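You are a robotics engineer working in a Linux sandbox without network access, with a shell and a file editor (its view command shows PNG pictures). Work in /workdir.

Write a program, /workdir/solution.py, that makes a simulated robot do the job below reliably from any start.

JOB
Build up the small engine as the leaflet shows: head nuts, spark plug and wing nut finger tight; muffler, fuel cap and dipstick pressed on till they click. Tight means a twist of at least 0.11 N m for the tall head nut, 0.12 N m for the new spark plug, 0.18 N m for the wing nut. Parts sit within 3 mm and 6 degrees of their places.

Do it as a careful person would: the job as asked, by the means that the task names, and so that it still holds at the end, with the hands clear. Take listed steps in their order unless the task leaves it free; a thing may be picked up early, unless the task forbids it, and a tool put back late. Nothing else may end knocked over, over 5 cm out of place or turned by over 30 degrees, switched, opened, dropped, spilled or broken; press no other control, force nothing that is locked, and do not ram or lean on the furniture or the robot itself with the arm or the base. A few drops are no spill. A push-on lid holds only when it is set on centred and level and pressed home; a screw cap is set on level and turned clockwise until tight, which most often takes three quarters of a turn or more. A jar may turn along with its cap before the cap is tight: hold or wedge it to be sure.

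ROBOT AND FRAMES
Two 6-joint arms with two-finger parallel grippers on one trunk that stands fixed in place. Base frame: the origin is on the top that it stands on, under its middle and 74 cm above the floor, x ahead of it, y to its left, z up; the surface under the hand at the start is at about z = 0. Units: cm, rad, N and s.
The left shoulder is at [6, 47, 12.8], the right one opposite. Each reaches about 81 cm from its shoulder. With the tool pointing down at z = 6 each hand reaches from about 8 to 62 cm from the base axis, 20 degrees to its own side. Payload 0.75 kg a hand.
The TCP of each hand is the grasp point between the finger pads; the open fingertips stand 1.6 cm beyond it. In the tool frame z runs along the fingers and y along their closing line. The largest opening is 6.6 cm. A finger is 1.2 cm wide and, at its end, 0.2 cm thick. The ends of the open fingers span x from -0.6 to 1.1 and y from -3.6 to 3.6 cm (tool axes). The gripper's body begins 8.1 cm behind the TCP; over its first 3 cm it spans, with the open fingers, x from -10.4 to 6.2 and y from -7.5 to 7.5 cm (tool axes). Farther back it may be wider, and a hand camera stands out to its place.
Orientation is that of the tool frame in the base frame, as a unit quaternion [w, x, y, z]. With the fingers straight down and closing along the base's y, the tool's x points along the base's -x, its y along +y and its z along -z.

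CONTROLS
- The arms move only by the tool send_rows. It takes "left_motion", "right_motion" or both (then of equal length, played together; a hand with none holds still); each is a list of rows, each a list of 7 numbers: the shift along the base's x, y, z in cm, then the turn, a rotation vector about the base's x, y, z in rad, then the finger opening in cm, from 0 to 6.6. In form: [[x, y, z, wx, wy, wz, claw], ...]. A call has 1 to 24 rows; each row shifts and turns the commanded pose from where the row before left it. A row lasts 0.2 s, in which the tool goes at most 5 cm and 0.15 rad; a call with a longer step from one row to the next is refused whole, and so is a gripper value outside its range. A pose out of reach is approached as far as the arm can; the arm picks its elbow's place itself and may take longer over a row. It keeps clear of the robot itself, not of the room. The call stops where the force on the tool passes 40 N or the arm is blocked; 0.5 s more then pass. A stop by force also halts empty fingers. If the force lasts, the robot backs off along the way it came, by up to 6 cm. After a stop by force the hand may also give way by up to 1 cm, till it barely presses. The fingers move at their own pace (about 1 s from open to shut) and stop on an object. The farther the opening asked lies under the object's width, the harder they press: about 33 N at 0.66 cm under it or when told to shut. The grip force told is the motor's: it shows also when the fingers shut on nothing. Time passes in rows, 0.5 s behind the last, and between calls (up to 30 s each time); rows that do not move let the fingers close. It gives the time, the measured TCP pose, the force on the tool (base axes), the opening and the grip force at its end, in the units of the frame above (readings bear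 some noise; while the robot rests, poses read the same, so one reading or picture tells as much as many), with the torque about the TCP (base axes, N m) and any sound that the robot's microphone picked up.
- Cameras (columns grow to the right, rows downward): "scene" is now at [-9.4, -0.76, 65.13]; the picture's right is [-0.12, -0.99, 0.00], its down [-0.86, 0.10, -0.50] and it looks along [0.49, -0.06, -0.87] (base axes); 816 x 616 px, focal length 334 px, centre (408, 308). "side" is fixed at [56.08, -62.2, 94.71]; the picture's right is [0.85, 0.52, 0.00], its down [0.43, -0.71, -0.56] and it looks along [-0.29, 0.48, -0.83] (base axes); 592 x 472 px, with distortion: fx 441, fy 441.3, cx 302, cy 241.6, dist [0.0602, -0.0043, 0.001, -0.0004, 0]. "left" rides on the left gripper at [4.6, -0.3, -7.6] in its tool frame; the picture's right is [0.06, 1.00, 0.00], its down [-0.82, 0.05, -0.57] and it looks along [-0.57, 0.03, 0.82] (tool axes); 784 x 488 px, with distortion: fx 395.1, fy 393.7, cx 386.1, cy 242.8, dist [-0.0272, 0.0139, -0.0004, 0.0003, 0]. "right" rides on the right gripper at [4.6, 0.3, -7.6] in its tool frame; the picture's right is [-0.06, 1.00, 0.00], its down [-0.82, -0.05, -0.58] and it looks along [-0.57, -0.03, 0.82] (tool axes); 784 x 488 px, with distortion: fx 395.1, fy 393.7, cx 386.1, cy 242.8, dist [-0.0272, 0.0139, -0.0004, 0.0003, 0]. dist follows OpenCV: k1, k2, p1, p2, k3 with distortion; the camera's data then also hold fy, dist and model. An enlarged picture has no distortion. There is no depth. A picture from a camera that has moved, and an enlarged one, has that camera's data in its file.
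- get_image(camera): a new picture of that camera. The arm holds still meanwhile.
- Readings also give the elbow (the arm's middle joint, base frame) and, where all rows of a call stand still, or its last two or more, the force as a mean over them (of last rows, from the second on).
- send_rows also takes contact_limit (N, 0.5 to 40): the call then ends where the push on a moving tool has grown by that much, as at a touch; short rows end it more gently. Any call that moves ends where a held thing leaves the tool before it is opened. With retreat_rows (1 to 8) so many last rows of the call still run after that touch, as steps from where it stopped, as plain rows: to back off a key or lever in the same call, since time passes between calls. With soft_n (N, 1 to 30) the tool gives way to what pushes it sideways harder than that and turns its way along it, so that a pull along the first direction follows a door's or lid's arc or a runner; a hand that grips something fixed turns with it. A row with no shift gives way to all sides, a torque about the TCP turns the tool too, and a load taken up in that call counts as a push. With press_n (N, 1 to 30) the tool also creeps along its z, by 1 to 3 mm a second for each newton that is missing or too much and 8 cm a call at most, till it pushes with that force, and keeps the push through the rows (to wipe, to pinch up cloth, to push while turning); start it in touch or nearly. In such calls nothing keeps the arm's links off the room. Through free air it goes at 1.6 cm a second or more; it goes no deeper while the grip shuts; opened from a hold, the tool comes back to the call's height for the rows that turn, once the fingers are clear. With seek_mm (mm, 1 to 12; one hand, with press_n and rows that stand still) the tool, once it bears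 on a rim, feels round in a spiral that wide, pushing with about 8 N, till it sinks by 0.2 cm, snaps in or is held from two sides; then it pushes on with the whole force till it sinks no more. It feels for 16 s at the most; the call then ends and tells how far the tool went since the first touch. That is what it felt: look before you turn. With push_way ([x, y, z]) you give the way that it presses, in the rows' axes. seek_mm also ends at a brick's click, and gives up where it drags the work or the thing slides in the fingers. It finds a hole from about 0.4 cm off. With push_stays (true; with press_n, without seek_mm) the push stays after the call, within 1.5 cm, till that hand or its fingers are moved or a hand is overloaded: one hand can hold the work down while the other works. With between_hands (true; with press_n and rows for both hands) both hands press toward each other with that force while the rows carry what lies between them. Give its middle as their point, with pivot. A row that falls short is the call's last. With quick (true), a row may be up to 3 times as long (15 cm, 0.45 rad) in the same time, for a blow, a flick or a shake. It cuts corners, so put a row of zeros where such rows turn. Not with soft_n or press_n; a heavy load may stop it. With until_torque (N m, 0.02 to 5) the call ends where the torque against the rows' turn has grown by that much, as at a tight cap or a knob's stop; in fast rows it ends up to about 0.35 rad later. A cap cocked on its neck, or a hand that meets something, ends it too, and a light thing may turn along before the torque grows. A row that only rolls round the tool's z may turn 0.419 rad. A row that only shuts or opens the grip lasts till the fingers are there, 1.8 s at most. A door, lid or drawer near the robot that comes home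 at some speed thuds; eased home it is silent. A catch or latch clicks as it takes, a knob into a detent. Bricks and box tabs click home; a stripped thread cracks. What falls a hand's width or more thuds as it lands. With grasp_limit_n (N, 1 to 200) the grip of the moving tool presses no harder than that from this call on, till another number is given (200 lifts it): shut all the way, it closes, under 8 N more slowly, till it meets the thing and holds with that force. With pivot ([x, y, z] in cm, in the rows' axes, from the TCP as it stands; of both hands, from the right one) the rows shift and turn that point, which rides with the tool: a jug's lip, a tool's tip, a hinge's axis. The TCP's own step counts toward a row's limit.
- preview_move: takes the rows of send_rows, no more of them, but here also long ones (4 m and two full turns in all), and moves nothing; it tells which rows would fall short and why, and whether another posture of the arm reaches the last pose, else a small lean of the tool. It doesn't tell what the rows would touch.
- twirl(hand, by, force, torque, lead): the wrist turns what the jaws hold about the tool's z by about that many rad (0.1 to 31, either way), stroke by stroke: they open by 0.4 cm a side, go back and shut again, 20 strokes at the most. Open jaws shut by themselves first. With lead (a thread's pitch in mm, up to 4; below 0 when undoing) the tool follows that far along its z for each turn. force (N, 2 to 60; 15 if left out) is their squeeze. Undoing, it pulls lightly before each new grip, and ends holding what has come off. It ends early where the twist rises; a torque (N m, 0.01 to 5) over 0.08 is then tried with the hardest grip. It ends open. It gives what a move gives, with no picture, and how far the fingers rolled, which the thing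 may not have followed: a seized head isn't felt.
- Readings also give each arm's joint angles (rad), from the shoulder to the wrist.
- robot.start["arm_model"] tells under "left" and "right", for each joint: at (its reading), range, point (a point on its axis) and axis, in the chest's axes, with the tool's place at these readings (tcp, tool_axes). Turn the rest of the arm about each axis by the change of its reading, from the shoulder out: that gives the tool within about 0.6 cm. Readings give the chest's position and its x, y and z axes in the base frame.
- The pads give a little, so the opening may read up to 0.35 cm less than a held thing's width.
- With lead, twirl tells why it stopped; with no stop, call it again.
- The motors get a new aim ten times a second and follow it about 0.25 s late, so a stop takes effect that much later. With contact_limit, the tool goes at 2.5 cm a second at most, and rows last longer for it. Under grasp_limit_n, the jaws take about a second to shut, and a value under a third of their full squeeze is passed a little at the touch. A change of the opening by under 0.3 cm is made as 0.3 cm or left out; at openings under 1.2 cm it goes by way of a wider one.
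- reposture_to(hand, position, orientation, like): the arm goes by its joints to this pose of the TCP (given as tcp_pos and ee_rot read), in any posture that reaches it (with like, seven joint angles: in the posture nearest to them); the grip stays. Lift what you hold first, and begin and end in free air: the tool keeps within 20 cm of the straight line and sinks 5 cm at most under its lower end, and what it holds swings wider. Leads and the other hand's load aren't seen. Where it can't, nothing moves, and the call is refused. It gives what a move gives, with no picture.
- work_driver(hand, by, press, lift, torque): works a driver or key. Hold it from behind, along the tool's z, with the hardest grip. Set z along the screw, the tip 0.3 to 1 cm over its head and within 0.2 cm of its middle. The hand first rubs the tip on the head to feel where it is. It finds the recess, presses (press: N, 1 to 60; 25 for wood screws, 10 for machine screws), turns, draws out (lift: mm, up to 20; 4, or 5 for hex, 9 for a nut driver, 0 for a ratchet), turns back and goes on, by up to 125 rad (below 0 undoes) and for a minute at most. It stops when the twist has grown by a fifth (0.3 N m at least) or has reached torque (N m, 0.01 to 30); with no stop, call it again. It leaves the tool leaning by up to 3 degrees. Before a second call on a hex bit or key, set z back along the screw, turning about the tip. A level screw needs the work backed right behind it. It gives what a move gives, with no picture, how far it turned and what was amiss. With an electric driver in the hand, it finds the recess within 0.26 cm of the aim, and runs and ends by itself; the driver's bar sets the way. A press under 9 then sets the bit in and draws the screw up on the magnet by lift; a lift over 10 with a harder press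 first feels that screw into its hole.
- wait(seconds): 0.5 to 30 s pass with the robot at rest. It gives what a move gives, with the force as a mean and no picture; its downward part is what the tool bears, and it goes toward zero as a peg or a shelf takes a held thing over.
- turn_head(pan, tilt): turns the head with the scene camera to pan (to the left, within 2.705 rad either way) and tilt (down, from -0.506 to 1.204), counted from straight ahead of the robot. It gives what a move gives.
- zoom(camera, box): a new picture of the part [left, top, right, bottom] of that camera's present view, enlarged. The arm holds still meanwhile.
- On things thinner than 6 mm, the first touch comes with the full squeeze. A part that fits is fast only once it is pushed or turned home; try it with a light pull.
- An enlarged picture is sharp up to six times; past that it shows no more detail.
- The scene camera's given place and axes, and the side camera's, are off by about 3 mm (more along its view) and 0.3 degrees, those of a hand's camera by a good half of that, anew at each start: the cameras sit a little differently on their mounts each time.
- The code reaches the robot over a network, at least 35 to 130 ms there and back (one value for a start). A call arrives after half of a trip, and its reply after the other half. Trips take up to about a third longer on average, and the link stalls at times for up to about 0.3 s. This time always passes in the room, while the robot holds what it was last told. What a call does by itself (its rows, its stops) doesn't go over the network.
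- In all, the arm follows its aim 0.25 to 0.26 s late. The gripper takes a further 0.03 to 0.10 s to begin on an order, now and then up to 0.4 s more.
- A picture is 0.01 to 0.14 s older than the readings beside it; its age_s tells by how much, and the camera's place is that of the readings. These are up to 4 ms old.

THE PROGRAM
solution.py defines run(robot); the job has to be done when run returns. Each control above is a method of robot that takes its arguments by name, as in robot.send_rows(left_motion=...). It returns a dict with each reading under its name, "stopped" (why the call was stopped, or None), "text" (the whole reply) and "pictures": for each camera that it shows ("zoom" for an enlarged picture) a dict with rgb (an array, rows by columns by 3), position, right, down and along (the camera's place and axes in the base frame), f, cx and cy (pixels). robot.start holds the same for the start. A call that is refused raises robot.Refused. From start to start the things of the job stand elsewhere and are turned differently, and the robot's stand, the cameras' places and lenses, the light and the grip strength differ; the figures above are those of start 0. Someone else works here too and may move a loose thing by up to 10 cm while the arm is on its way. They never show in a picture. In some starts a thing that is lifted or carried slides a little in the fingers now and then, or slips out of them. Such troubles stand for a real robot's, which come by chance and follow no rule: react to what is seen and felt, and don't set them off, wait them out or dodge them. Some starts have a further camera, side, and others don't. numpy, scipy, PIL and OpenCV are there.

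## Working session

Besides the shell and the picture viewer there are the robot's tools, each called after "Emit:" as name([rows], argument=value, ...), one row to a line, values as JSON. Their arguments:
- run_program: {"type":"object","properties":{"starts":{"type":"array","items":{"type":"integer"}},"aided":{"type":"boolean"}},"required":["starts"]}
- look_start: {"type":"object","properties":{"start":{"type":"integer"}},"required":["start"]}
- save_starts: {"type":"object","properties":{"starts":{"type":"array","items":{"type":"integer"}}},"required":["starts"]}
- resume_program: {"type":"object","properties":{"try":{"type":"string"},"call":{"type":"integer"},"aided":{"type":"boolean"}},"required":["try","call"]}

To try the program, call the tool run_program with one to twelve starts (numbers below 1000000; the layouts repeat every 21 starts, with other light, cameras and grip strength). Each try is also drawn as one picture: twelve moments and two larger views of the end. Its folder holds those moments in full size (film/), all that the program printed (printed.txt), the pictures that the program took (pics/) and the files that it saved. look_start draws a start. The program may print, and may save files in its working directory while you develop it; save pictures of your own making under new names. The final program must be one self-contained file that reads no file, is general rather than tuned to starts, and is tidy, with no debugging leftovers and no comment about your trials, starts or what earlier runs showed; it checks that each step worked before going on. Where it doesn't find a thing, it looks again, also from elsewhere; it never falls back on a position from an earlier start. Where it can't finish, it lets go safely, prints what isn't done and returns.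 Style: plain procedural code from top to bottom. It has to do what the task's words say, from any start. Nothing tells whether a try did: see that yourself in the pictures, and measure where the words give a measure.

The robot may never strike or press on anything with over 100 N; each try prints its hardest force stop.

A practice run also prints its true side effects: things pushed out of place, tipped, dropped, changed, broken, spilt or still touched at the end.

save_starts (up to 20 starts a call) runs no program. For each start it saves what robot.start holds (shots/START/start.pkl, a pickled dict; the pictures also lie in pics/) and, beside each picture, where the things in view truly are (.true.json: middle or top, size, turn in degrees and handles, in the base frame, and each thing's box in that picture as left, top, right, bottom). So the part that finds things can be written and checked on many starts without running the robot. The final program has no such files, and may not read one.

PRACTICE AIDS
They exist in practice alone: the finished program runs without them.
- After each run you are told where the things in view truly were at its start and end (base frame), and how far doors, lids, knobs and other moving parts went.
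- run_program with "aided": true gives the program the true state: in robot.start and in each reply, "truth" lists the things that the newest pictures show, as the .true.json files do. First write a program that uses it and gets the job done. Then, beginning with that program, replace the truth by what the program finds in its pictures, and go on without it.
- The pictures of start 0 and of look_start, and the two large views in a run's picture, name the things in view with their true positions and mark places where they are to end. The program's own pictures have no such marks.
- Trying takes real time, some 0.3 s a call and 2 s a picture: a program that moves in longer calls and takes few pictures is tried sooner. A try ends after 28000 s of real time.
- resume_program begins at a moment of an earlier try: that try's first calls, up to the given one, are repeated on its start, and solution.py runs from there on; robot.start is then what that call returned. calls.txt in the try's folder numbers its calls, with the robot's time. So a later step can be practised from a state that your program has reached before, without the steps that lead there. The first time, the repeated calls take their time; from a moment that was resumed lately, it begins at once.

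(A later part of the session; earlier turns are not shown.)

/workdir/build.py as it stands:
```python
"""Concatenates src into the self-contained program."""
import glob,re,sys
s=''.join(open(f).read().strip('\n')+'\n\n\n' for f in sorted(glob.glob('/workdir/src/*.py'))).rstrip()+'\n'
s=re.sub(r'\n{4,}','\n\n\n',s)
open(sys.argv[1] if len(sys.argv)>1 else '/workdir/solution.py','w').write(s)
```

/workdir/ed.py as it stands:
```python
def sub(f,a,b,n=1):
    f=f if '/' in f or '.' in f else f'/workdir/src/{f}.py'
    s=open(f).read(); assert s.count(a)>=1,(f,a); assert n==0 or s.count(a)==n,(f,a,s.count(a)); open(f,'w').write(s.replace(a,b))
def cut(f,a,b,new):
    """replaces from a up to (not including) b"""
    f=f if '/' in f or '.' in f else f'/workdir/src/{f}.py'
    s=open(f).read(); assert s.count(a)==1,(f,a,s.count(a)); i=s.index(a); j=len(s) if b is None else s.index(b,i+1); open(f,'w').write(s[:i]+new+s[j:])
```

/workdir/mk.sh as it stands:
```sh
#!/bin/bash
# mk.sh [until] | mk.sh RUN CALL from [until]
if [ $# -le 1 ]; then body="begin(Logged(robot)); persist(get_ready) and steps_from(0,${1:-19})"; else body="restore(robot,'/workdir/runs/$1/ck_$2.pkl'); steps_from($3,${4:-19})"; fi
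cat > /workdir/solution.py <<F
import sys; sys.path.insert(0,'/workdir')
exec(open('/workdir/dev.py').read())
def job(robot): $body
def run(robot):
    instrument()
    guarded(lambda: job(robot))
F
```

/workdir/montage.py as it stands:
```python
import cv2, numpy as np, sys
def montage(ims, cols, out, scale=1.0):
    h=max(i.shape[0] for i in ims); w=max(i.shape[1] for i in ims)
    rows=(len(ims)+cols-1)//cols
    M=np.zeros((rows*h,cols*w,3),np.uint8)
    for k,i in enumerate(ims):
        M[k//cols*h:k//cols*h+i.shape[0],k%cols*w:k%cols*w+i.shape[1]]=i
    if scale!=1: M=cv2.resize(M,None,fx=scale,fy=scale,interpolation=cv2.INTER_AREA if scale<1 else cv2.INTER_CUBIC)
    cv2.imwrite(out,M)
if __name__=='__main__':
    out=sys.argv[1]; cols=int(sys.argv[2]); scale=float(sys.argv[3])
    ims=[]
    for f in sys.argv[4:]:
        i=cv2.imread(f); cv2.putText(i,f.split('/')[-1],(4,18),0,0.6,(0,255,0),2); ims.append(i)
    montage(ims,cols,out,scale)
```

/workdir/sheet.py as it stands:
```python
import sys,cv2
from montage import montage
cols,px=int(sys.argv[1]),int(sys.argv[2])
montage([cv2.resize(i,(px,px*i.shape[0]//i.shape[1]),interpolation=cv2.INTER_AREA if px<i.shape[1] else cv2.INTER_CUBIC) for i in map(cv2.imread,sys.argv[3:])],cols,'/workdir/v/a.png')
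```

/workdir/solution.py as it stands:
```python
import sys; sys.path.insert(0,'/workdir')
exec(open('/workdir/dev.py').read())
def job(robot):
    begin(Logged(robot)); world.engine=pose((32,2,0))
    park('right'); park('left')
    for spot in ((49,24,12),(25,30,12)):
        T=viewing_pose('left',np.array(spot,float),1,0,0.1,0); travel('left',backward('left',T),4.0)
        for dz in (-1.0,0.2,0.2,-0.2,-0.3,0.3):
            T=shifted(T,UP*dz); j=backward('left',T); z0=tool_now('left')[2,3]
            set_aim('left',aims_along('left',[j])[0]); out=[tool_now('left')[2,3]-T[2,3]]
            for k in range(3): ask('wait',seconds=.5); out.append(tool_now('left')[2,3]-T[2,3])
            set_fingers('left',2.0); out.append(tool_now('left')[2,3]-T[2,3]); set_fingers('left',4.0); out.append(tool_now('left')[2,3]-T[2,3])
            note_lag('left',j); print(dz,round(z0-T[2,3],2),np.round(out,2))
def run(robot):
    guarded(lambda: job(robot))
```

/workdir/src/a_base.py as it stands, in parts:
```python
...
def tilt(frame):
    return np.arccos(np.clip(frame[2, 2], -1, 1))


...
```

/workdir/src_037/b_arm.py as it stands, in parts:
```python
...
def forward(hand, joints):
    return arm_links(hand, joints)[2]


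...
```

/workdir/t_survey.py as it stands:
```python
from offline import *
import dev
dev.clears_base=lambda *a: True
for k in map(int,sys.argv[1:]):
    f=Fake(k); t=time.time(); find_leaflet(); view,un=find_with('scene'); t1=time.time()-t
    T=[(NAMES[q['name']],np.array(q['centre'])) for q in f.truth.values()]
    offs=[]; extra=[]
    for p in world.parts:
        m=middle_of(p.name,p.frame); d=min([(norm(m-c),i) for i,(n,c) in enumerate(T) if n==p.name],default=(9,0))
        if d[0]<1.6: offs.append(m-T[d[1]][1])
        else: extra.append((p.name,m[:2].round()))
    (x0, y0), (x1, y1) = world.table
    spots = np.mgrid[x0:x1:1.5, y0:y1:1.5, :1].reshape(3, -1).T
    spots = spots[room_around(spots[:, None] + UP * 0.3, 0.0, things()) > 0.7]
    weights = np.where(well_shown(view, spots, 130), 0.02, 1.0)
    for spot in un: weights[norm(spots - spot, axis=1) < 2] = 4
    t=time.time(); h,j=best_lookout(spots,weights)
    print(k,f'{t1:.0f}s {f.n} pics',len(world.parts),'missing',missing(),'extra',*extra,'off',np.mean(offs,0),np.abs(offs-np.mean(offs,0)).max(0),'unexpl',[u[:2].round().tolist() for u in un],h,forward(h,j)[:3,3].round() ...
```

```bash
cd /workdir; python3 - <<'F'
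from ed import *
sub('t_survey.py',"T=[(NAMES[q['name']],np.array(q['centre'])) for q in f.truth.values()]","T=[(NAMES[q['name']],np.array(q['centre'])) for q in f.truth.values()]; TL=[q['tilt'] for q in f.truth.values()]; wrong=[]")
sub('t_survey.py',"        if d[0]<1.6: offs.append(m-T[d[1]][1])\n","        if d[0]<1.6:\n            offs.append(m-T[d[1]][1])\n            if abs(tilt(p.frame)/DEG-TL[d[1]])>25: wrong.append((p.name,round(tilt(p.frame)/DEG),TL[d[1]]))\n")
sub('t_survey.py',"'extra',*extra,","'wrong',wrong,'extra',*[e[0] for e in extra],")
sub('t_survey.py',",'off',np.mean(offs,0),np.abs(offs-np.mean(offs,0)).max(0),'unexpl',[u[:2].round().tolist() for u in un],h,forward(h,j)[:3,3].round(),f'{time.time()-t:.0f}s')",")")
F
nproc; for k in 0 1 2 3 4 5 6 7 8 9; do echo $k; done | OMP_NUM_THREADS=1 xargs -P 5 -n 1 python3 t_survey.py 2>&1 | cut -c1-260
```

```text
2
0 85s 24 pics 16 missing ['exhaust valve', 'pan', 'fuel cap'] wrong [] extra dipstick muffler
1 104s 21 pics 17 missing ['head nut'] wrong [] extra dipstick fuel cap
3 117s 25 pics 17 missing ['head nut', 'fuel cap'] wrong [] extra muffler dipstick
2 125s 26 pics 17 missing ['dowel sleeve', 'gasket'] wrong [] extra dipstick fuel cap
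4 131s 23 pics 16 missing ['intake valve', 'head nut'] wrong [] extra dowel sleeve dipstick muffler fuel cap
5 82s 23 pics 18 missing ['intake valve'] wrong [] extra dipstick muffler fuel cap
6 109s 23 pics 17 missing ['exhaust valve', 'head nut'] wrong [] extra muffler dipstick fuel cap
7 96s 24 pics 16 missing ['dowel sleeve', 'head nut', 'fuel cap'] wrong [] extra dipstick muffler
9 87s 19 pics 19 missing [] wrong [] extra dipstick muffler fuel cap
8 97s 24 pics 15 missing ['exhaust valve', 'head nut', 'element', 'wing nut'] wrong [] extra dipstick muffler fuel cap
```

```bash
cd /workdir; ./mk.sh; python3 build.py /tmp/sol.py; python3 -c "
import runpy; g=runpy.run_path('/tmp/sol.py'); print('ok',len(g))"; cp -r src src_039
```

```text
ok 270
```

Emit:
run_program(starts=[17,18,19,20,32,23,26])

```text
start 17: the program ran to its end; ended at 1848 s after 1282 calls; force stops 0; side effects: none; picture: runs/039_start17/film.png
truly, at the start (base frame, cm): intake valve middle [41.7, -12.0, 0.7], turned -95.0 degrees; exhaust valve middle [35.8, -26.4, 0.7], turned -110.0 degrees; dowel sleeve middle [17.6, 35.3, 0.7], turned -100.0 degrees; dowel sleeve middle [34.7, 29.5, 0.7], turned -61.0 degrees; copper head gasket middle [46.4, 27.2, 1.3], turned -116.0 degrees; cylinder head middle [49.7, 10.3, 1.5], turned -119.0 degrees; air cleaner pan middle [25.8, -41.8, 0.7], turned 97.0 degrees; pleated element middle [45.3, -4.2, 1.8], turned -99.0 degrees; air cleaner lid middle [31.8, -19.1, 0.6], turned 87.0 degrees; tank strainer middle [10.6, 32.7, 1.6], turned -147.0 degrees; tall head nut middle [51.6, -2.3, 0.9], turned -18.0 degrees; tall head nut middle [43.5, -41.2, 0.9], turned 127.0 degrees; tall head nut middle [27.7, -25.5, 0.9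], turned 34.0 degrees; tall head nut middle [20.8, -11.7, 0.9], turned 1.0 degrees; new spark plug middle [45.4, -29.0, 6.4], turned -96.0 degrees; wing nut middle [23.4, -20.3, 0.8], turned 114.0 degrees
truly, at the end (base frame, cm): intake valve middle [30.4, -0.1, 12.5], turned -58.0 degrees; exhaust valve middle [33.6, -0.1, 12.5], turned 100.0 degrees; dowel sleeve middle [35.6, -1.5, 16.0], turned 106.0 degrees; dowel sleeve middle [29.0, 6.5, 16.0], turned -92.0 degrees; copper head gasket middle [32.0, 2.5, 16.1], turned -90.0 degrees; cylinder head middle [31.9, 2.4, 17.6], turned -90.0 degrees; air cleaner pan middle [29.0, -8.0, 15.7], turned 157.0 degrees; pleated element middle [29.0, -8.0, 17.1], turned -159.0 degrees; air cleaner lid middle [29.0, -7.9, 18.6], turned 162.0 degrees; tank strainer middle [33.2, 13.8, 14.3], turned -134.0 degrees; tall head nut middle [28.4, -1.5, 19.6], turned -97.0 degrees; tall head nut middle [35.6, -1.5, 19.6], turned -54.0 degrees; tall head nut middle [29.0, 6.5, 19.6], turned -162.0 degrees; tall head nut middle [35.0, 6.5, 19.6], turned -129.0 degrees; new spark plug middle [31.9, 1.2, 21.6], turned 137.0 degrees; wing nut middle [29.0, -8.0, 20.2], turned -142.0 degrees
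trouble: the fingers do not get down to the head nut

start 18: the program ran to its end; ended at 1848 s after 1311 calls; force stops 0; side effects: none; picture: runs/039_start18/film.png
truly, at the start (base frame, cm): intake valve middle [38.4, -45.1, 0.7], turned 172.0 degrees; exhaust valve middle [26.7, -15.4, 0.7], turned -20.0 degrees; dowel sleeve middle [52.7, 36.3, 0.7], turned 9.0 degrees; dowel sleeve middle [6.7, 31.7, 0.7], turned -83.0 degrees; copper head gasket middle [48.9, 26.5, 1.3], turned -120.0 degrees; cylinder head middle [12.0, 14.2, 1.5], turned -65.0 degrees; air cleaner pan middle [17.3, 0.7, 0.7], turned -64.0 degrees; pleated element middle [10.3, -19.8, 1.8], turned -86.0 degrees; air cleaner lid middle [26.4, -36.7, 0.6], turned 104.0 degrees; tank strainer middle [13.0, 31.1, 1.6], turned 111.0 degrees; tall head nut middle [32.2, -43.6, 0.9], turned -180.0 degrees; tall head nut middle [33.0, -22.9, 0.9], turned 65.0 degrees; tall head nut middle [13.2, -10.0, 0.9], turned 31.0 degrees; tall head nut middle [18.5, -6.6, 0.9], turned 7.0 degrees; new spark plug middle [43.5, -30.5, 6.4], turned -85.0 degrees; wing nut middle [5.5, -35.0, 0.8], turned 141.0 degrees
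truly, at the end (base frame, cm): intake valve middle [30.4, -0.1, 12.5], turned -87.0 degrees; exhaust valve middle [33.6, -0.1, 12.5], turned 107.0 degrees; dowel sleeve middle [35.6, -1.5, 16.0], turned 113.0 degrees; dowel sleeve middle [29.0, 6.5, 16.0], turned -45.0 degrees; copper head gasket middle [32.0, 2.5, 16.1], turned -90.0 degrees; cylinder head middle [31.9, 2.5, 17.7], turned -90.0 degrees; air cleaner pan middle [29.1, -8.0, 15.7], turned -49.0 degrees; pleated element middle [29.1, -8.0, 17.1], turned -102.0 degrees; air cleaner lid middle [29.0, -7.9, 18.6], turned 75.0 degrees; tank strainer middle [33.1, 13.6, 14.3], turned 148.0 degrees; tall head nut middle [35.6, -1.5, 19.6], turned 60.0 degrees; tall head nut middle [28.4, -1.5, 19.6], turned 153.0 degrees; tall head nut middle [29.0, 6.5, 19.6], turned -165.0 degrees; tall head nut middle [35.0, 6.5, 19.6], turned 45.0 degrees; new spark plug middle [31.9, 1.3, 21.6], turned 137.0 degrees; wing nut middle [29.0, -8.0, 20.2], turned -30.0 degrees
trouble: the dowel sleeve is not in the hand
trouble: the dowel sleeve is not where it was

start 19: the program ran to its end; ended at 1862 s after 1348 calls; force stops 0; side effects: none; picture: runs/039_start19/film.png
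truly, at the start (base frame, cm): intake valve middle [37.0, -36.8, 0.7], turned 136.0 degrees; exhaust valve middle [43.7, 15.6, 0.7], turned -35.0 degrees; dowel sleeve middle [35.5, 26.7, 0.7], turned -162.0 degrees; dowel sleeve middle [13.9, 19.4, 0.7], turned -62.0 degrees; copper head gasket middle [33.3, 35.4, 1.3], turned -85.0 degrees; cylinder head middle [43.8, 50.3, 1.5], turned 113.0 degrees; air cleaner pan middle [26.7, -23.6, 0.7], turned 78.0 degrees; pleated element middle [0.5, -10.1, 1.8], turned -36.0 degrees; air cleaner lid middle [39.4, -4.2, 0.6], turned -138.0 degrees; tank strainer middle [31.7, 49.8, 1.6], turned -89.0 degrees; tall head nut middle [14.5, 2.4, 0.9], turned -165.0 degrees; tall head nut middle [11.4, 7.4, 0.9], turned -149.0 degrees; tall head nut middle [32.5, -5.9, 0.9], turned 37.0 degrees; tall head nut middle [31.6, -33.8, 0.9], turned -102.0 degrees; new spark plug middle [39.0, -22.9, 6.4], turned -90.0 degrees; wing nut middle [10.3, -4.1, 0.8], turned -53.0 degrees
truly, at the end (base frame, cm): intake valve middle [25.4, 4.9, 12.5], turned -86.0 degrees; exhaust valve middle [28.6, 4.9, 12.5], turned 45.0 degrees; dowel sleeve middle [24.0, 11.5, 16.0], turned 56.0 degrees; copper head gasket middle [27.0, 7.5, 16.1], turned -90.0 degrees; cylinder head middle [27.0, 7.4, 17.6], turned -90.0 degrees; air cleaner pan middle [24.0, -3.0, 15.7], turned 145.0 degrees; pleated element middle [23.9, -3.0, 17.1], turned -6.0 degrees; air cleaner lid middle [23.9, -3.0, 18.6], turned -33.0 degrees; tank strainer middle [28.2, 18.8, 14.3], turned -135.0 degrees; tall head nut middle [30.6, 3.5, 19.6], turned -51.0 degrees; tall head nut middle [30.0, 11.5, 19.6], turned 14.0 degrees; tall head nut middle [23.4, 3.5,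 19.6], turned 147.0 degrees; tall head nut middle [24.0, 11.5, 19.6], turned -101.0 degrees; new spark plug middle [27.0, 6.2, 21.6], turned 41.0 degrees; wing nut middle [24.0, -3.0, 20.2], turned -97.0 degrees; muffler middle [33.6, -1.3, 16.6], turned 45.0 degrees
trouble: the arm was held up
trouble: the arm was held up

start 20: the program ran to its end; ended at 1921 s after 1526 calls; force stops 0; side effects: none; picture: runs/039_start20/film.png
truly, at the start (base frame, cm): intake valve middle [41.1, 0.0, 0.7], turned -16.0 degrees; exhaust valve middle [27.8, -31.9, 0.7], turned 25.0 degrees; dowel sleeve middle [15.5, -7.1, 0.7], turned -6.0 degrees; dowel sleeve middle [19.7, 26.2, 0.7], turned -144.0 degrees; copper head gasket middle [43.2, 24.1, 1.3], turned -51.0 degrees; cylinder head middle [53.1, 9.5, 1.5], turned 86.0 degrees; air cleaner pan middle [27.9, -44.5, 0.7], turned -36.0 degrees; pleated element middle [6.5, -10.1, 1.8], turned -173.0 degrees; air cleaner lid middle [26.3, -20.3, 0.6], turned -134.0 degrees; tank strainer middle [33.7, 39.6, 1.6], turned 86.0 degrees; tall head nut middle [35.2, -29.2, 0.9], turned 153.0 degrees; tall head nut middle [22.5, -28.1, 0.9], turned 77.0 degrees; tall head nut middle [34.0, -20.4, 0.9], turned -35.0 degrees; tall head nut middle [16.4, -28.2, 0.9], turned 65.0 degrees; new spark plug middle [42.2, -25.2, 6.4], turned -91.0 degrees; wing nut middle [36.4, -45.4, 0.8], turned 141.0 degrees
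truly, at the end (base frame, cm): intake valve middle [25.4, -5.1, 12.5], turned -89.0 degrees; exhaust valve middle [28.6, -5.1, 12.5], turned 18.0 degrees; dowel sleeve middle [30.6, -6.5, 16.0], turned 56.0 degrees; copper head gasket middle [27.0, -2.5, 16.1], turned -90.0 degrees; cylinder head middle [27.0, -2.5, 17.6], turned -90.0 degrees; air cleaner pan middle [24.0, -12.9, 15.7], turned 40.0 degrees; pleated element middle [23.9, -13.0, 17.1], turned 165.0 degrees; air cleaner lid middle [24.0, -13.0, 18.6], turned -124.0 degrees; tank strainer middle [28.2, 8.7, 14.3], turned 42.0 degrees; tall head nut middle [24.0, 1.5, 19.6], turned -41.0 degrees; tall head nut middle [30.6, -6.5, 19.6], turned -45.0 degrees; tall head nut middle [23.4, -6.5, 19.6], turned -31.0 degrees; tall head nut middle [30.0, 1.5, 19.6], turned -76.0 degrees; new spark plug middle [27.0, -3.7, 21.6], turned -115.0 degrees; wing nut middle [24.0, -13.0, 20.2], turned -143.0 degrees; muffler middle [33.6, -11.3, 16.6], turned 122.0 degrees
trouble: the dowel sleeve is not where it was
trouble: the fingers do not get down to the head
trouble: the arm was held up
trouble: the arm was held up
trouble: the arm was held up

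start 32: the program ran to its end; ended at 2084 s after 1432 calls; force stops 0; side effects: none; picture: runs/039_start32/film.png
truly, at the start (base frame, cm): intake valve middle [38.9, -31.4, 0.7], turned 2.0 degrees; exhaust valve middle [34.4, -24.1, 0.7], turned -89.0 degrees; copper head gasket middle [42.2, 32.8, 1.3], turned -114.0 degrees; cylinder head middle [27.4, 27.7, 1.5], turned -163.0 degrees; air cleaner pan middle [20.1, -34.7, 0.7], turned -83.0 degrees; pleated element middle [15.9, 5.2, 1.8], turned -32.0 degrees; air cleaner lid middle [34.8, -46.1, 0.6], turned 153.0 degrees; tank strainer middle [40.0, 50.3, 1.6], turned 62.0 degrees; tall head nut middle [39.6, -11.2, 0.9], turned 139.0 degrees; tall head nut middle [11.5, -5.5, 0.9], turned 160.0 degrees; tall head nut middle [26.2, -20.7, 0.9], turned 83.0 degrees; tall head nut middle [18.7, -7.2, 0.9], turned 162.0 degrees; new spark plug middle [45.4, -28.6, 6.4], turned -99.0 degrees; wing nut middle [33.9, -10.1, 0.7], turned 104.0 degrees; muffler middle [55.1, 50.1, 2.1], turned -55.0 degrees; fuel cap middle [10.2, 25.7, 1.0], turned -96.0 degrees
truly, at the end (base frame, cm): intake valve middle [30.4, -0.1, 12.5], turned -59.0 degrees; exhaust valve middle [33.6, -0.1, 12.5], turned 122.0 degrees; copper head gasket middle [32.0, 2.5, 16.1], turned -90.0 degrees; cylinder head middle [32.0, 2.4, 17.6], turned -90.0 degrees; air cleaner pan middle [28.9, -8.0, 15.7], turned -53.0 degrees; pleated element middle [29.0, -7.9, 17.1], turned -125.0 degrees; air cleaner lid middle [29.1, -8.0, 18.6], turned -102.0 degrees; tank strainer middle [33.2, 13.7, 14.3], turned 20.0 degrees; tall head nut middle [28.4, -1.5, 19.6], turned -90.0 degrees; tall head nut middle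 [35.0, 6.5, 19.6], turned 39.0 degrees; tall head nut middle [35.6, -1.5, 19.6], turned -51.0 degrees; tall head nut middle [29.0, 6.5, 19.6], turned 173.0 degrees; new spark plug middle [32.0, 1.2, 21.6], turned 151.0 degrees; wing nut middle [29.0, -8.0, 20.2], turned 98.0 degrees; muffler middle [38.6, -6.3, 16.6], turned 105.0 degrees; fuel cap middle [33.2, 13.7, 15.5], turned -67.0 degrees
trouble: the exhaust valve is not in the hand
trouble: the arm was held up

start 23: the program ran to its end; ended at 1903 s after 1579 calls; force stops 0; side effects: none; picture: runs/039_start23/film.png
truly, at the start (base frame, cm): intake valve middle [13.8, -14.3, 0.7], turned -143.0 degrees; exhaust valve middle [5.5, -32.0, 0.7], turned 61.0 degrees; dowel sleeve middle [22.7, 49.7, 0.7], turned 29.0 degrees; copper head gasket middle [42.1, 23.5, 1.3], turned -91.0 degrees; cylinder head middle [52.9, 3.6, 1.5], turned 77.0 degrees; air cleaner pan middle [13.3, 6.9, 0.7], turned 58.0 degrees; pleated element middle [30.4, -30.1, 1.8], turned 77.0 degrees; air cleaner lid middle [31.9, -48.7, 0.6], turned 132.0 degrees; tank strainer middle [23.4, 21.3, 1.6], turned -158.0 degrees; tall head nut middle [31.8, -17.8, 0.9], turned -49.0 degrees; tall head nut middle [43.0, -43.2, 0.9], turned -35.0 degrees; tall head nut middle [24.3, -31.9, 0.9], turned 65.0 degrees; tall head nut middle [23.7, -15.0, 0.9], turned -91.0 degrees; new spark plug middle [45.3, -21.7, 6.4], turned -89.0 degrees; wing nut middle [39.9, -36.8, 0.8], turned 173.0 degrees; muffler middle [46.3, 40.7, 2.1], turned -106.0 degrees
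truly, at the end (base frame, cm): intake valve middle [30.4, -0.1, 12.5], turned -48.0 degrees; exhaust valve middle [33.6, -0.1, 12.5], turned 106.0 degrees; dowel sleeve middle [29.0, 6.5, 16.0], turned -45.0 degrees; copper head gasket middle [32.0, 2.5, 16.1], turned -90.0 degrees; cylinder head middle [32.1, 2.4, 17.6], turned -90.0 degrees; air cleaner pan middle [29.1, -8.0, 15.7], turned -2.0 degrees; pleated element middle [29.2, -7.9, 17.1], turned 112.0 degrees; air cleaner lid middle [28.6, -7.6, 20.6], turned 131.0 degrees; tank strainer middle [23.4, 21.3, 1.6], turned -158.0 degrees; tall head nut middle [29.0, 6.5, 19.6], turned 175.0 degrees; tall head nut middle [35.6, -1.5, 19.6], turned -56.0 degrees; tall head nut middle [28.4, -1.5, 19.6], turned 167.0 degrees; tall head nut middle [35.0, 6.5, 19.6], turned -83.0 degrees; new spark plug middle [32.1, 1.2, 21.6], turned 152.0 degrees; wing nut middle [40.4, -37.2, 0.7], turned 165.0 degrees; muffler middle [46.3, 40.7, 2.1], turned -106.0 degrees
trouble: the dowel sleeve is not where it was
trouble: the arm was held up
trouble: the lid is not on its place
trouble: the fingers do not get down to the lid
trouble: the fingers do not get down to the lid
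trouble: the lid stands too high
trouble: the lid is not in the hand
trouble: the lid is not where it was
trouble: the lid is not on its place
gave up at lid

start 26: the program ran to its end; ended at 1928 s after 1446 calls; force stops 0; side effects: none; picture: runs/039_start26/film.png
truly, at the start (base frame, cm): intake valve middle [38.3, -22.6, 0.7], turned 71.0 degrees; exhaust valve middle [28.6, -25.1, 0.7], turned -12.0 degrees; dowel sleeve middle [21.2, 8.0, 0.7], turned -59.0 degrees; dowel sleeve middle [20.4, 3.5, 0.7], turned 114.0 degrees; copper head gasket middle [40.5, 24.9, 1.3], turned -108.0 degrees; cylinder head middle [20.4, 33.0, 1.5], turned 34.0 degrees; air cleaner pan middle [49.2, -0.9, 0.7], turned 19.0 degrees; pleated element middle [18.6, -24.3, 1.8], turned 2.0 degrees; air cleaner lid middle [23.7, -55.1, 0.6], turned -141.0 degrees; tank strainer middle [63.0, 9.2, 1.6], turned -166.0 degrees; tall head nut middle [12.8, -10.4, 0.9], turned 30.0 degrees; tall head nut middle [18.1, -10.7, 0.9], turned -163.0 degrees; tall head nut middle [42.3, -54.6, 0.9], turned -87.0 degrees; tall head nut middle [17.2, -36.5, 0.9], turned 89.0 degrees; new spark plug middle [38.3, -38.3, 6.4], turned -120.0 degrees; wing nut middle [34.4, -52.8, 0.8], turned -40.0 degrees
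truly, at the end (base frame, cm): intake valve middle [30.4, -10.1, 12.5], turned 0.0 degrees; exhaust valve middle [33.6, -10.1, 12.5], turned 142.0 degrees; dowel sleeve middle [29.0, -3.5, 16.0], turned -105.0 degrees; dowel sleeve middle [35.6, -11.5, 16.0], turned 18.0 degrees; copper head gasket middle [32.0, -7.5, 16.1], turned -90.0 degrees; cylinder head middle [32.1, -7.6, 17.6], turned -90.0 degrees; air cleaner pan middle [29.0, -18.0, 15.7], turned 2.0 degrees; pleated element middle [29.0, -18.1, 17.1], turned 73.0 degrees; air cleaner lid middle [29.0, -18.0, 18.6], turned -21.0 degrees; tank strainer middle [33.2, 3.7, 14.3], turned 171.0 degrees; tall head nut middle [35.0, -3.5, 19.6], turned -157.0 degrees; tall head nut middle [28.4, -11.5, 19.6], turned 118.0 degrees; tall head nut middle [29.0, -3.5, 19.6], turned -134.0 degrees; tall head nut middle [35.6, -11.5, 19.6], turned -49.0 degrees; new spark plug middle [32.1, -8.8, 21.6], turned -127.0 degrees; wing nut middle [29.0, -18.0, 20.2], turned 153.0 degrees
trouble: the arm was held up
```

```bash
cd /workdir; ./odd 039 | cut -c1-250
```

```text
== start17 done 19 snaps 6
[626|955s] TROUBLE the fingers do not get down to the head nut ['bring:243', 'take:176']
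[1077|1606s]    !  in row 1 (right hand): the held thing left the tool
== start18 done 19 snaps 6
[189|312s] TROUBLE the dowel sleeve is not in the hand ['bring:247', 'lower_into:197', '<lambda>:48', 'sight_held:88']
[202|344s] TROUBLE the dowel sleeve is not where it was ['bring:246', 'take:156', 'doubt:24']
[1069|1571s]    !  in row 1 (right hand): the held thing left the tool
== start19 done 19 snaps 6
[846|1236s]    !  in row 6 (right hand): the held thing left the tool
[847|1240s] TROUBLE the arm was held up ['bring:247', 'lower_into:193', 'travel:264']
[875|1274s]    !  in row 5 (right hand): the held thing left the tool
[876|1277s] TROUBLE the arm was held up ['bring:247', 'lower_into:193', 'travel:264']
== start20 done 19 snaps 6
[186|266s] TROUBLE the dowel sleeve is not where it was ['bring:246', 'take:156', 'doubt:24']
[345|464s] TROUBLE the fingers do not get down to the head ['bring:246', 'take:176']
[370|493s]    !  in row 24 (right hand): the held thing left the tool
[371|500s] TROUBLE the arm was held up ['bring:247', 'lower_into:193', 'travel:264']
[857|1097s]    !  in row 8 (right hand): the held thing left the tool
[858|1101s] TROUBLE the arm was held up ['bring:247', 'lower_into:193', 'travel:264']
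[1140|1466s]    !  in row 5 (right hand): the held thing left the tool
[1141|1469s] TROUBLE the arm was held up ['bring:247', 'lower_into:193', 'travel:264']
[1299|1684s]    !  in row 1 (right hand): the held thing left the tool
[1300|1685s]    ! reposture_to stopped=stopped (right hand): the held thing left the tool
== start23 done 13 snaps 0
[253|356s] TROUBLE the dowel sleeve is not where it was ['bring:243', 'take:156', 'doubt:24']
[1011|1404s]    !  in row 8 (right hand): the held thing left the tool
[1012|1408s] TROUBLE the arm was held up ['bring:247', 'lower_into:193', 'travel:264']
[1139|1517s] TROUBLE the lid is not on its place ['part_for:43', 'height_on_seat:24', 'lose:14']
[1207|1573s] TROUBLE the fingers do not get down to the lid ['bring:246', 'take:176']
[1224|1590s] TROUBLE the fingers do not get down to the lid ['bring:246', 'take:176']
[1399|1745s] TROUBLE the lid stands too high []
[1451|1799s] TROUBLE the lid is not in the hand ['bring:247', 'lower_into:197', '<lambda>:48', 'sight_held:88']
[1465|1820s] TROUBLE the lid is not where it was ['bring:246', 'take:156', 'doubt:24']
[1577|1896s] TROUBLE the lid is not on its place ['part_for:43', 'height_on_seat:24', 'lose:14']
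== start26 done 19 snaps 6
[408|523s]    !  in row 9 (right hand): the held thing left the tool
[409|527s] TROUBLE the arm was held up ['bring:247', 'lower_into:193', 'travel:264']
== start32 done 19 snaps 6
[240|357s] TROUBLE the exhaust valve is not in the hand ['bring:246', 'take:182', '<lambda>:48', 'sight_held:88']
[1096|1606s]    ! send_rows right hand out of reach, approached as far as the arm can=row 20 (row 20: joint 6 at its end (1 is at the shoulder); short by 1.1 cm and 0.017
[1097|1611s] TROUBLE the arm was held up ['bring:244', 'put_down:227', 'travel:264']
```

```bash
cd /workdir; export SKIP='engine \|^    \|^  File\|preview\|checkpoint\|blob'; W=200 ./lg 039_start23 975 1580 | grep -v "settle\|fingers (" | head -120
```

```text
[975|1368s] held element 0.53 (0.53/0.68) n 467 off [0.02 -0.02 -0.11] [0.2 -0. -0.] w=4.9
[980|1370s] held element 0.54 (0.54/0.67) n 468 off [0.02 -0.01 0.02] [-0. 0.1 -0.] w=4.9
[988|1378s] over seat [0.07 -0.02 4.32] w=4.9 g=12.5 F=[8.2, 13.8, 5.3] M=[-0.15, 0.0, 0.08]
[988|1378s] over seat [0.07 -0.02 4.32] w=4.9 g=12.5 F=[8.2, 13.8, 5.3] M=[-0.15, 0.0, 0.08]
[989|1382s] over seat [0.1 0.02 0.14] w=4.9 g=12.8 F=[6.7, 13.3, 3.7] M=[-0.13, 0.02, 0.05]
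[989|1382s] over seat [0.1 0.02 0.14] w=4.9 g=12.8 F=[6.7, 13.3, 3.7] M=[-0.13, 0.02, 0.05]
[994|1386s] seated element -0.0 0.65 n 526 at [0.05 0.08 -0.03] tilt 0.5
[994|1386s] truth []
[994|1386s] STEP lid
[995|1386s] plan lid at [32.2 -48.8 -0.] 0.70 right lean 0 [0. 0. 0.65] [-0.1 -0. 2.4 0. 0.8 -0.1] [1. 0.3 1.2 -0. 1.6 0.3]
[998|1394s] part lid 0.77 n 141 off [-0.08 -0.11 -0.06] [-0.3 0. 0.]
[1003|1398s] part lid 0.80 n 277 off [-0.08 -0.11 -0.06] [-0.5 0. 0.]
[1006|1400s] part lid 0.80 n 410 off [-0.08 -0.11 -0.04] [-0.4 0.1 0.]
[1010|1404s] held lid 0.82 (0.82/0.81) n 117 off [0.01 0. -0.01] [0. -0.4 0.] w=5.66
[1011|1404s] ! send_rows stopped=stopped in row 8 (right hand): the held thing left the tool; the commanded pose is now the measured one
[1012|1408s] TROUBLE the arm was held up ['bring:247', 'lower_into:193', 'travel:264']
[1013|1411s] STEP lid
[1027|1411s] found with scene missing ['lid', 'wing nut']
[1038|1426s] found with right missing ['lid', 'wing nut']
[1054|1440s] found with left missing ['lid', 'wing nut']
[1064|1458s] found with right missing ['lid', 'wing nut']
[1071|1464s] found with right missing ['lid', 'wing nut']
[1084|1472s] found with left missing ['lid', 'wing nut']
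[1098|1478s] found with left missing ['lid', 'wing nut']
[1104|1490s] found with right missing ['lid', 'wing nut']
[1115|1492s] found with right missing ['lid', 'wing nut']
[1120|1500s] found with left missing ['lid', 'wing nut']
[1130|1508s] found with right missing ['lid', 'wing nut']
[1130|1508s] survey: dipstick[46 -26] muffler[47 40] fuel cap[27 41] strainer[24 21]
[1135|1515s] seated lid None 0.26 n 370 at [0.03 -0.08 -0.41] tilt 3.1
[1139|1517s] seated lid None 0.24 n 363 at [-0.02 -0.12 -0.4] tilt 2.4
[1139|1517s] TROUBLE the lid is not on its place ['part_for:43', 'height_on_seat:24', 'lose:14']
[1141|1525s] STEP lid
[1158|1525s] found with scene missing ['lid', 'wing nut']
[1174|1539s] found with left missing ['lid', 'wing nut']
[1187|1552s] found with right missing ['lid', 'wing nut']
[1194|1559s] found with right missing []
[1194|1559s] survey: dipstick[46 -27] muffler[47 40] fuel cap[27 41] strainer[24 21] lid[43 -33] wing nut[41 -37]
[1194|1559s] plan lid at [42.7 -33.1 0.] 0.80 right lean 8 [0. 0. 0.65] [0.3 0.2 2. 0.1 0.8 -0.5] [1.1 0.2 1.4 -0. 1.4 0.3]
[1196|1564s] part lid 0.53 n 143 off [0.11 0.13 -0.5] [-0.3 0.1 0.]
[1200|1567s] part lid 0.49 n 281 off [0.11 0.14 -0.45] [-0. -0.2 -0.]
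[1202|1568s] part lid 0.48 n 416 off [0.16 0.17 -0.45] [0.3 0.6 0.]
[1207|1573s] TROUBLE the fingers do not get down to the lid ['bring:246', 'take:176']
[1208|1576s] STEP lid
[1208|1576s] plan lid at [42.8 -33. 0.1] 0.82 right lean 8 [0. 0. 0.65] [0.3 0.3 2. 0.1 0.8 -0.8] [1.1 0.2 1.4 -0. 1.4 0.3]
[1210|1579s] part lid 0.62 n 143 off [-0.01 0.06 -0.64] [-0.9 -0.1 0.]
[1213|1581s] part lid 0.56 n 283 off [-0.04 0.06 -0.55] [-0.8 0.1 0.]
[1217|1585s] part lid 0.50 n 420 off [-0.06 0.05 -0.47] [-0.4 0.3 0.]
[1224|1590s] TROUBLE the fingers do not get down to the lid ['bring:246', 'take:176']
[1225|1594s] STEP lid
[1225|1594s] plan lid at [42.8 -32.9 0.1] 0.85 right lean 8 [0. 0. 0.65] [0.3 0.3 1.9 0.2 0.9 -1.4] [1.1 0.2 1.4 -0. 1.4 0.3]
[1227|1598s] part lid 0.61 n 143 off [-0.08 0.03 -0.63] [-0.7 -0.5 0.]
[1232|1602s] part lid 0.52 n 282 off [-0.07 0.02 -0.53] [-0.3 -0.3 0.]
[1237|1606s] part lid 0.49 n 416 off [-0.08 0.02 -0.47] [-0.8 -0.5 0.]
[1244|1612s] held lid 0.55 (0.55/0.55) n 118 off [-0.03 0.06 -0.03] [0.4 -0.3 -0.] w=5.7
[1249|1620s] held lid 0.52 (0.36/0.52) n 262 off [0.16 -0. -0.5] [-1.9 1.3 0.3] w=5.7
[1259|1626s] held lid 0.51 (0.51/0.51) n 259 off [0.03 0.01 -0.03] [-0.3 0.7 0.] w=5.7
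[1265|1632s] over seat [0.08 0.08 0.97] w=5.7 g=24.2 F=[1.6, 5.6, 10.5] M=[-0.07, 0.29, 0.12]
[1270|1636s] over seat [0.04 -0.05 0.93] w=5.7 g=23.7 F=[-5.8, -9.9, -4.0] M=[0.11, 0.0, -0.12]
[1271|1638s] over seat [0.1 0.01 0.92] w=5.7 g=24.0 F=[6.2, 11.7, 7.4] M=[-0.17, 0.07, 0.06]
[1274|1640s] over seat [0.06 -0.04 0.81] w=5.7 g=23.8 F=[-6.0, -9.4, -5.4] M=[0.1, -0.1, -0.08]
[1278|1642s] held lid 0.52 (0.38/0.52) n 258 off [-0.02 -0.03 -0.26] [-1. 2.4 0.1] w=5.7
[1286|1649s] over seat [0.1 0.02 1.06] w=5.7 g=24.1 F=[4.8, 10.2, 6.7] M=[-0.16, 0.14, 0.0]
[1292|1654s] over seat [0.08 0.01 0.91] w=5.7 g=24.0 F=[-5.7, -8.1, -3.2] M=[0.16, -0.05, -0.12]
[1293|1656s] over seat [0.15 0.04 0.9] w=5.7 g=24.0 F=[0.9, 5.9, 14.1] M=[-0.22, 0.14, -0.08]
[1294|1656s] over seat [0.02 -0.04 0.93] w=5.7 g=23.6 F=[-5.4, -7.6, -3.4] M=[0.11, -0.09, -0.12]
[1298|1658s] held lid 0.54 (0.54/0.54) n 246 off [-0. 0.02 -0.16] [-1.3 2.6 0.2] w=5.7
[1305|1665s] over seat [0.09 0.1 1.08] w=5.7 g=23.9 F=[0.2, 4.5, 11.9] M=[-0.16, 0.25, 0.07]
[1308|1667s] over seat [0.1 0.01 1.02] w=5.7 g=24.4 F=[-5.1, -8.3, -4.3] M=[0.12, -0.06, -0.03]
[1312|1668s] held lid 0.50 (0.50/0.51) n 238 off [0. -0.02 -0.07] [0.1 2.7 -0.2] w=5.7
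[1320|1676s] over seat [0.05 0.05 1.05] w=5.7 g=23.7 F=[1.8, 3.7, 9.6] M=[-0.15, 0.28, 0.1]
[1323|1679s] over seat [-0.05 -0.02 1.06] w=5.7 g=23.9 F=[-3.0, -9.2, -5.8] M=[0.14, -0.09, 0.01]
[1327|1680s] held lid 0.49 (0.49/0.49) n 228 off [0. 0.03 -0.06] [-0.3 2.7 -0.1] w=5.7
[1330|1684s] over seat [0.04 0.12 1.09] w=5.7 g=23.2 F=[0.1, 1.0, 9.5] M=[-0.09, 0.16, -0.14]
[1334|1687s] over seat [0.04 0.07 1.05] w=5.7 g=23.3 F=[-4.8, -9.5, -4.3] M=[0.16, -0.03, -0.08]
[1338|1688s] held lid 0.50 (0.50/0.48) n 224 off [-0.02 0.02 -0.06] [-0.2 2.7 -0.1] w=5.7
[1343|1694s] over seat [0.05 0.04 0.99] w=5.7 g=23.3 F=[-0.2, 3.0, 10.2] M=[-0.08, 0.18, 0.02]
[1347|1698s] over seat [0.09 -0.05 0.64] w=5.51 g=23.4 F=[3.0, 6.8, 9.2] M=[-0.2, -0.14, -0.1]
[1348|1699s] over seat [0.05 -0.06 0.31] w=5.43 g=21.5 F=[3.7, 6.4, 11.1] M=[-0.12, 0.08, -0.01]
[1348|1699s] over seat [0.05 -0.06 0.31] w=5.43 g=21.5 F=[3.7, 6.4, 11.1] M=[-0.12, 0.08, -0.01]
[1353|1702s] seated lid 0.76 0.39 n 246 at [-0.06 -0.02 0.75] tilt 1.0
[1353|1702s] plan lid at [29.4 -8.2 18.8] 0.95 right lean 0 [0. 0. 0.65] [1. 0.3 1.2 0. 1.6 0.5] [1. 0.3 1.2 -0. 1.6 0.3]
[1356|1708s] part lid 0.63 n 132 off [0.07 -0.06 -0.3] [0.4 -0.3 -0.]
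[1362|1713s] part lid 0.56 n 272 off [0.01 0.01 -0.19] [-0.4 -0.2 0.]
[1364|1715s] part lid 0.53 n 406 off [0.07 -0.03 -0.21] [0.5 -0.3 -0.]
[1368|1719s] held lid 0.53 (0.53/0.50) n 125 off [-0.01 -0.02 -0.02] [0.4 -0.9 0.] w=5.7
[1373|1724s] held lid 0.52 (0.39/0.52) n 256 off [0.03 0.08 -0.47] [-2.1 1.1 -0.] w=5.7
[1380|1728s] held lid 0.53 (0.53/0.53) n 256 off [0.03 0. 0.01] [-0.4 0.5 -0.] w=5.7
[1382|1732s] over seat [-0.08 0.11 1.15] w=5.7 g=24.1 F=[4.3, 7.4, 11.5] M=[-0.01, 0.31, 0.06]
[1386|1735s] over seat [-0. 0.02 0.89] w=5.7 g=24.2 F=[-6.7, -11.1, -2.9] M=[0.17, -0.01, 0.02]
[1387|1736s] over seat [0.04 0.06 0.87] w=5.74 g=24.2 F=[4.5, 7.5, 12.9] M=[-0.26, 0.06, 0.05]
[1394|1742s] over seat [-0. -0.04 -0.17] w=5.4 g=24.0 F=[0.6, -1.0, -5.6] M=[0.19, -0.03, 0.08]
[1399|1745s] seated lid 0.97 0.44 n 320 at [0.01 -0.04 0.92] tilt 1.5
[1399|1745s] TROUBLE the lid stands too high []
[1401|1754s] STEP lid
[1406|1760s] seated lid 0.74 0.40 n 391 at [-0.05 -0.03 0.69] tilt 1.1
[1406|1760s] plan lid at [29.4 -8.2 18.7] 0.96 right lean 0 [0. 0. 0.65] [1. 0.3 1.2 0. 1.6 0.1] [1. 0.3 1.2 -0. 1.6 0.3]
[1409|1766s] part lid 0.61 n 136 off [-0. 0.07 -0.19] [-0.1 -0.1 -0.]
[1418|1773s] part lid 0.59 n 274 off [0.01 0.05 -0.18] [-0.5 -0.5 -0.]
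[1422|1776s] part lid 0.57 n 392 off [-0.03 -0. -0.12] [1. -1.5 -0.]
[1428|1782s] held lid 0.54 (0.54/0.50) n 118 off [-0.02 0.07 -0.01] [0.5 -0.9 0.] w=5.62
[1433|1786s] held lid 0.39 (0.39/0.46) n 276 off [-0.02 0.01 0.03] [0.9 -0.7 0.] w=5.62
[1438|1789s] held lid 0.49 (0.37/0.49) n 253 off [-0.03 -0.03 -0.46] [-3. 5.2 0.] w=5.62
[1445|1796s] over seat [0.07 -0.06 0.82] w=5.4 g=23.2 F=[-2.5, -8.9, 4.7] M=[0.08, -0.12, 0.03]
[1445|1796s] over seat [0.07 -0.06 0.82] w=5.4 g=23.2 F=[-2.5, -8.9, 4.7] M=[0.08, -0.12, 0.03]
[1446|1797s] over seat [0.06 -0.05 0.63] w=5.36 g=23.2 F=[2.2, 0.7, 15.1] M=[-0.42, -0.11, -0.01]
[1447|1798s] over seat [0.05 -0.05 0.65] w=5.36 g=23.6 F=[-5.2, -13.0, -3.9] M=[0.04, -0.17, -0.01]
[1451|1799s] held lid 0.29 (0.29/0.37) n 237 off [0.01 0. 0.06] [1.7 -2. -0.1] w=5.36
[1451|1799s] TROUBLE the lid is not in the hand ['bring:247', 'lower_into:197', '<lambda>:48', 'sight_held:88']
[1458|1816s] STEP lid
[1458|1816s] plan lid at [29.4 -8.2 18.7] 0.99 right lean 0 [0. 0. 0.65] [1. 0.3 1.3 0. 1.6 -0.4] [1. 0.3 1.2 -0. 1.6 0.3]
[1460|1820s] part lid False 0.37 n 143 off [-0.13 0.33 0.12] [-0.1 -0.1 -0.]
[1465|1820s] found with right missing ['lid']
[1465|1820s] TROUBLE the lid is not where it was ['bring:246', 'take:156', 'doubt:24']
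[1466|1826s] STEP lid
[1482|1826s] found with scene missing ['lid']
[1493|1839s] found with left missing ['lid']
[1502|1843s] found with left missing ['lid']
[1510|1852s] found with right missing ['lid']
[1516|1856s] found with right missing ['lid']
```

View /workdir/runs/039_start23/film.png

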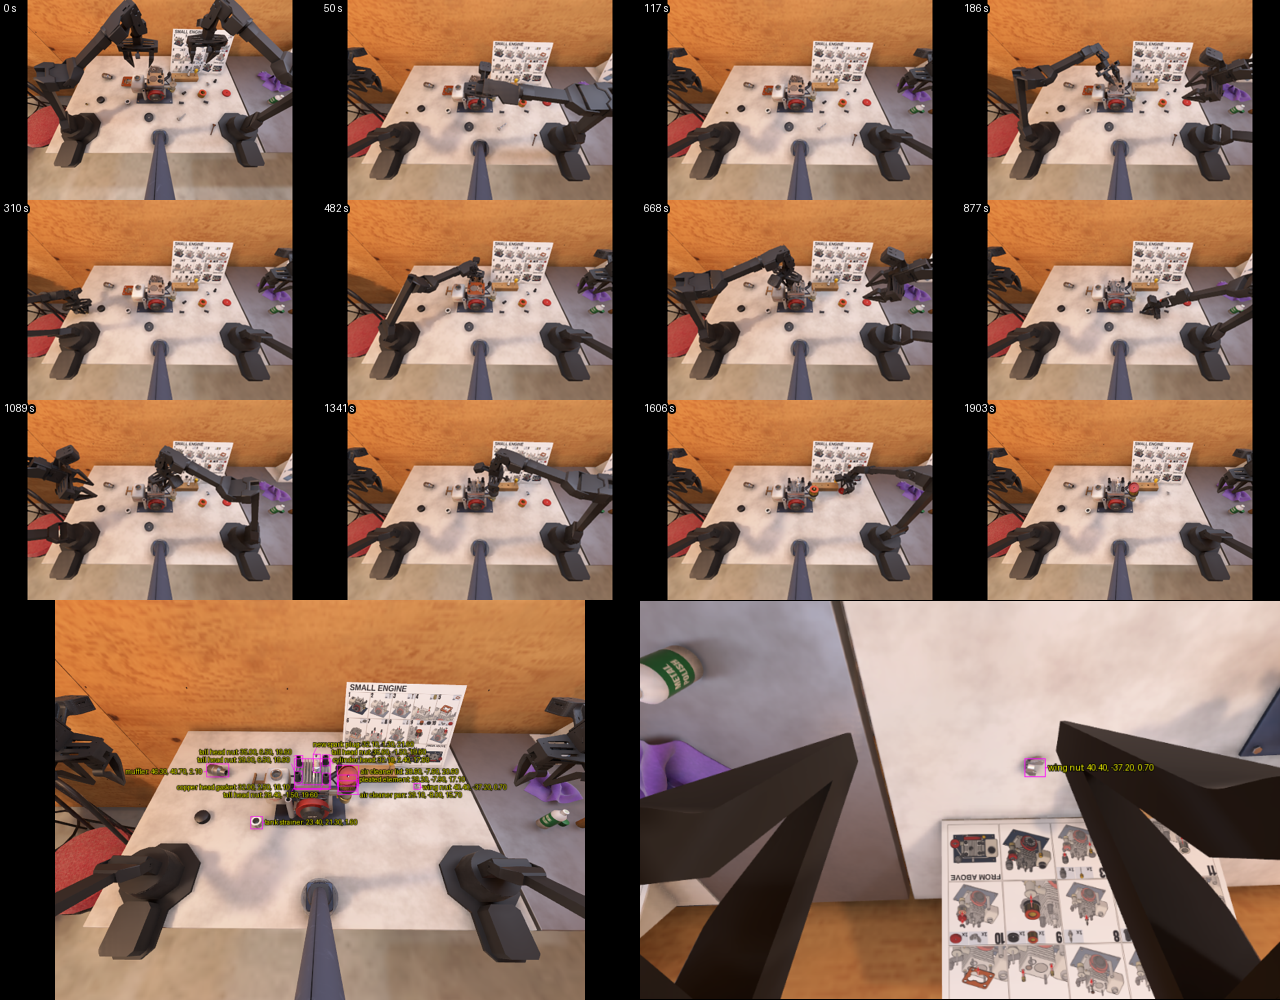

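```bash
cd /workdir; ls runs/039_start23/ov | awk -F_ '$1>=1010 && $1<=1262' | head -60 | tr '\n' ' '; rm -f v/a.png; python3 sheet.py 4 300 $(ls runs/039_start23/ov/{1010,1196,1202,1237,1244,1249}_*) ; grep -n "thud\|heard" runs/039_start23/log.txt | head
```

```text
1010_41_held_lid_0.82.jpg 1033_42_blob.jpg 1034_43_blob.jpg 1038_44_blob.jpg 1038_45_blob.jpg 1047_46_blob.jpg 1048_47_blob.jpg 1048_48_blob.jpg 1048_49_blob.jpg 1052_50_blob.jpg 1053_51_blob.jpg 1063_52_blob.jpg 1064_53_blob.jpg 1071_54_blob.jpg 1082_55_blob.jpg 1094_56_blob.jpg 1113_57_blob.jpg 1113_58_blob.jpg 1128_59_blob.jpg 1128_60_blob.jpg 1129_61_blob.jpg 1130_62_blob.jpg 1135_63_set_lid_0.26.jpg 1135_64_set_lid_0.26.jpg 1135_65_set_lid_0.26.jpg 1139_66_set_lid_0.24.jpg 1139_67_set_lid_0.24.jpg 1139_68_set_lid_0.24.jpg 1163_69_blob.jpg 1164_70_blob.jpg 1168_71_blob.jpg 1169_72_blob.jpg 1173_73_blob.jpg 1174_74_blob.jpg 1179_75_blob.jpg 1180_76_blob.jpg 1180_77_blob.jpg 1181_78_blob.jpg 1194_79_blob.jpg 1194_80_blob.jpg 1196_81_see_lid_0.53.jpg 1200_82_see_lid_0.49.jpg 1202_83_see_lid_0.48.jpg 1210_84_see_lid_0.62.jpg 1213_85_see_lid_0.56.jpg 1217_86_see_lid_0.50.jpg 1227_87_see_lid_0.61.jpg 1232_88_see_lid_0.52.jpg 1237_89_see_lid_0.49.jpg 1244_90_held_lid_0.55.jpg 1247_91_engine.jpg 1249_92_held_lid_0.52.jpg 1249_93_held_lid_0.52.jpg 1249_94_held_lid_0.52.jpg 1259_95_held_lid_0.51.jpg 1259_96_held_lid_0.51.jpg 1259_97_held_lid_0.51.jpg 
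```

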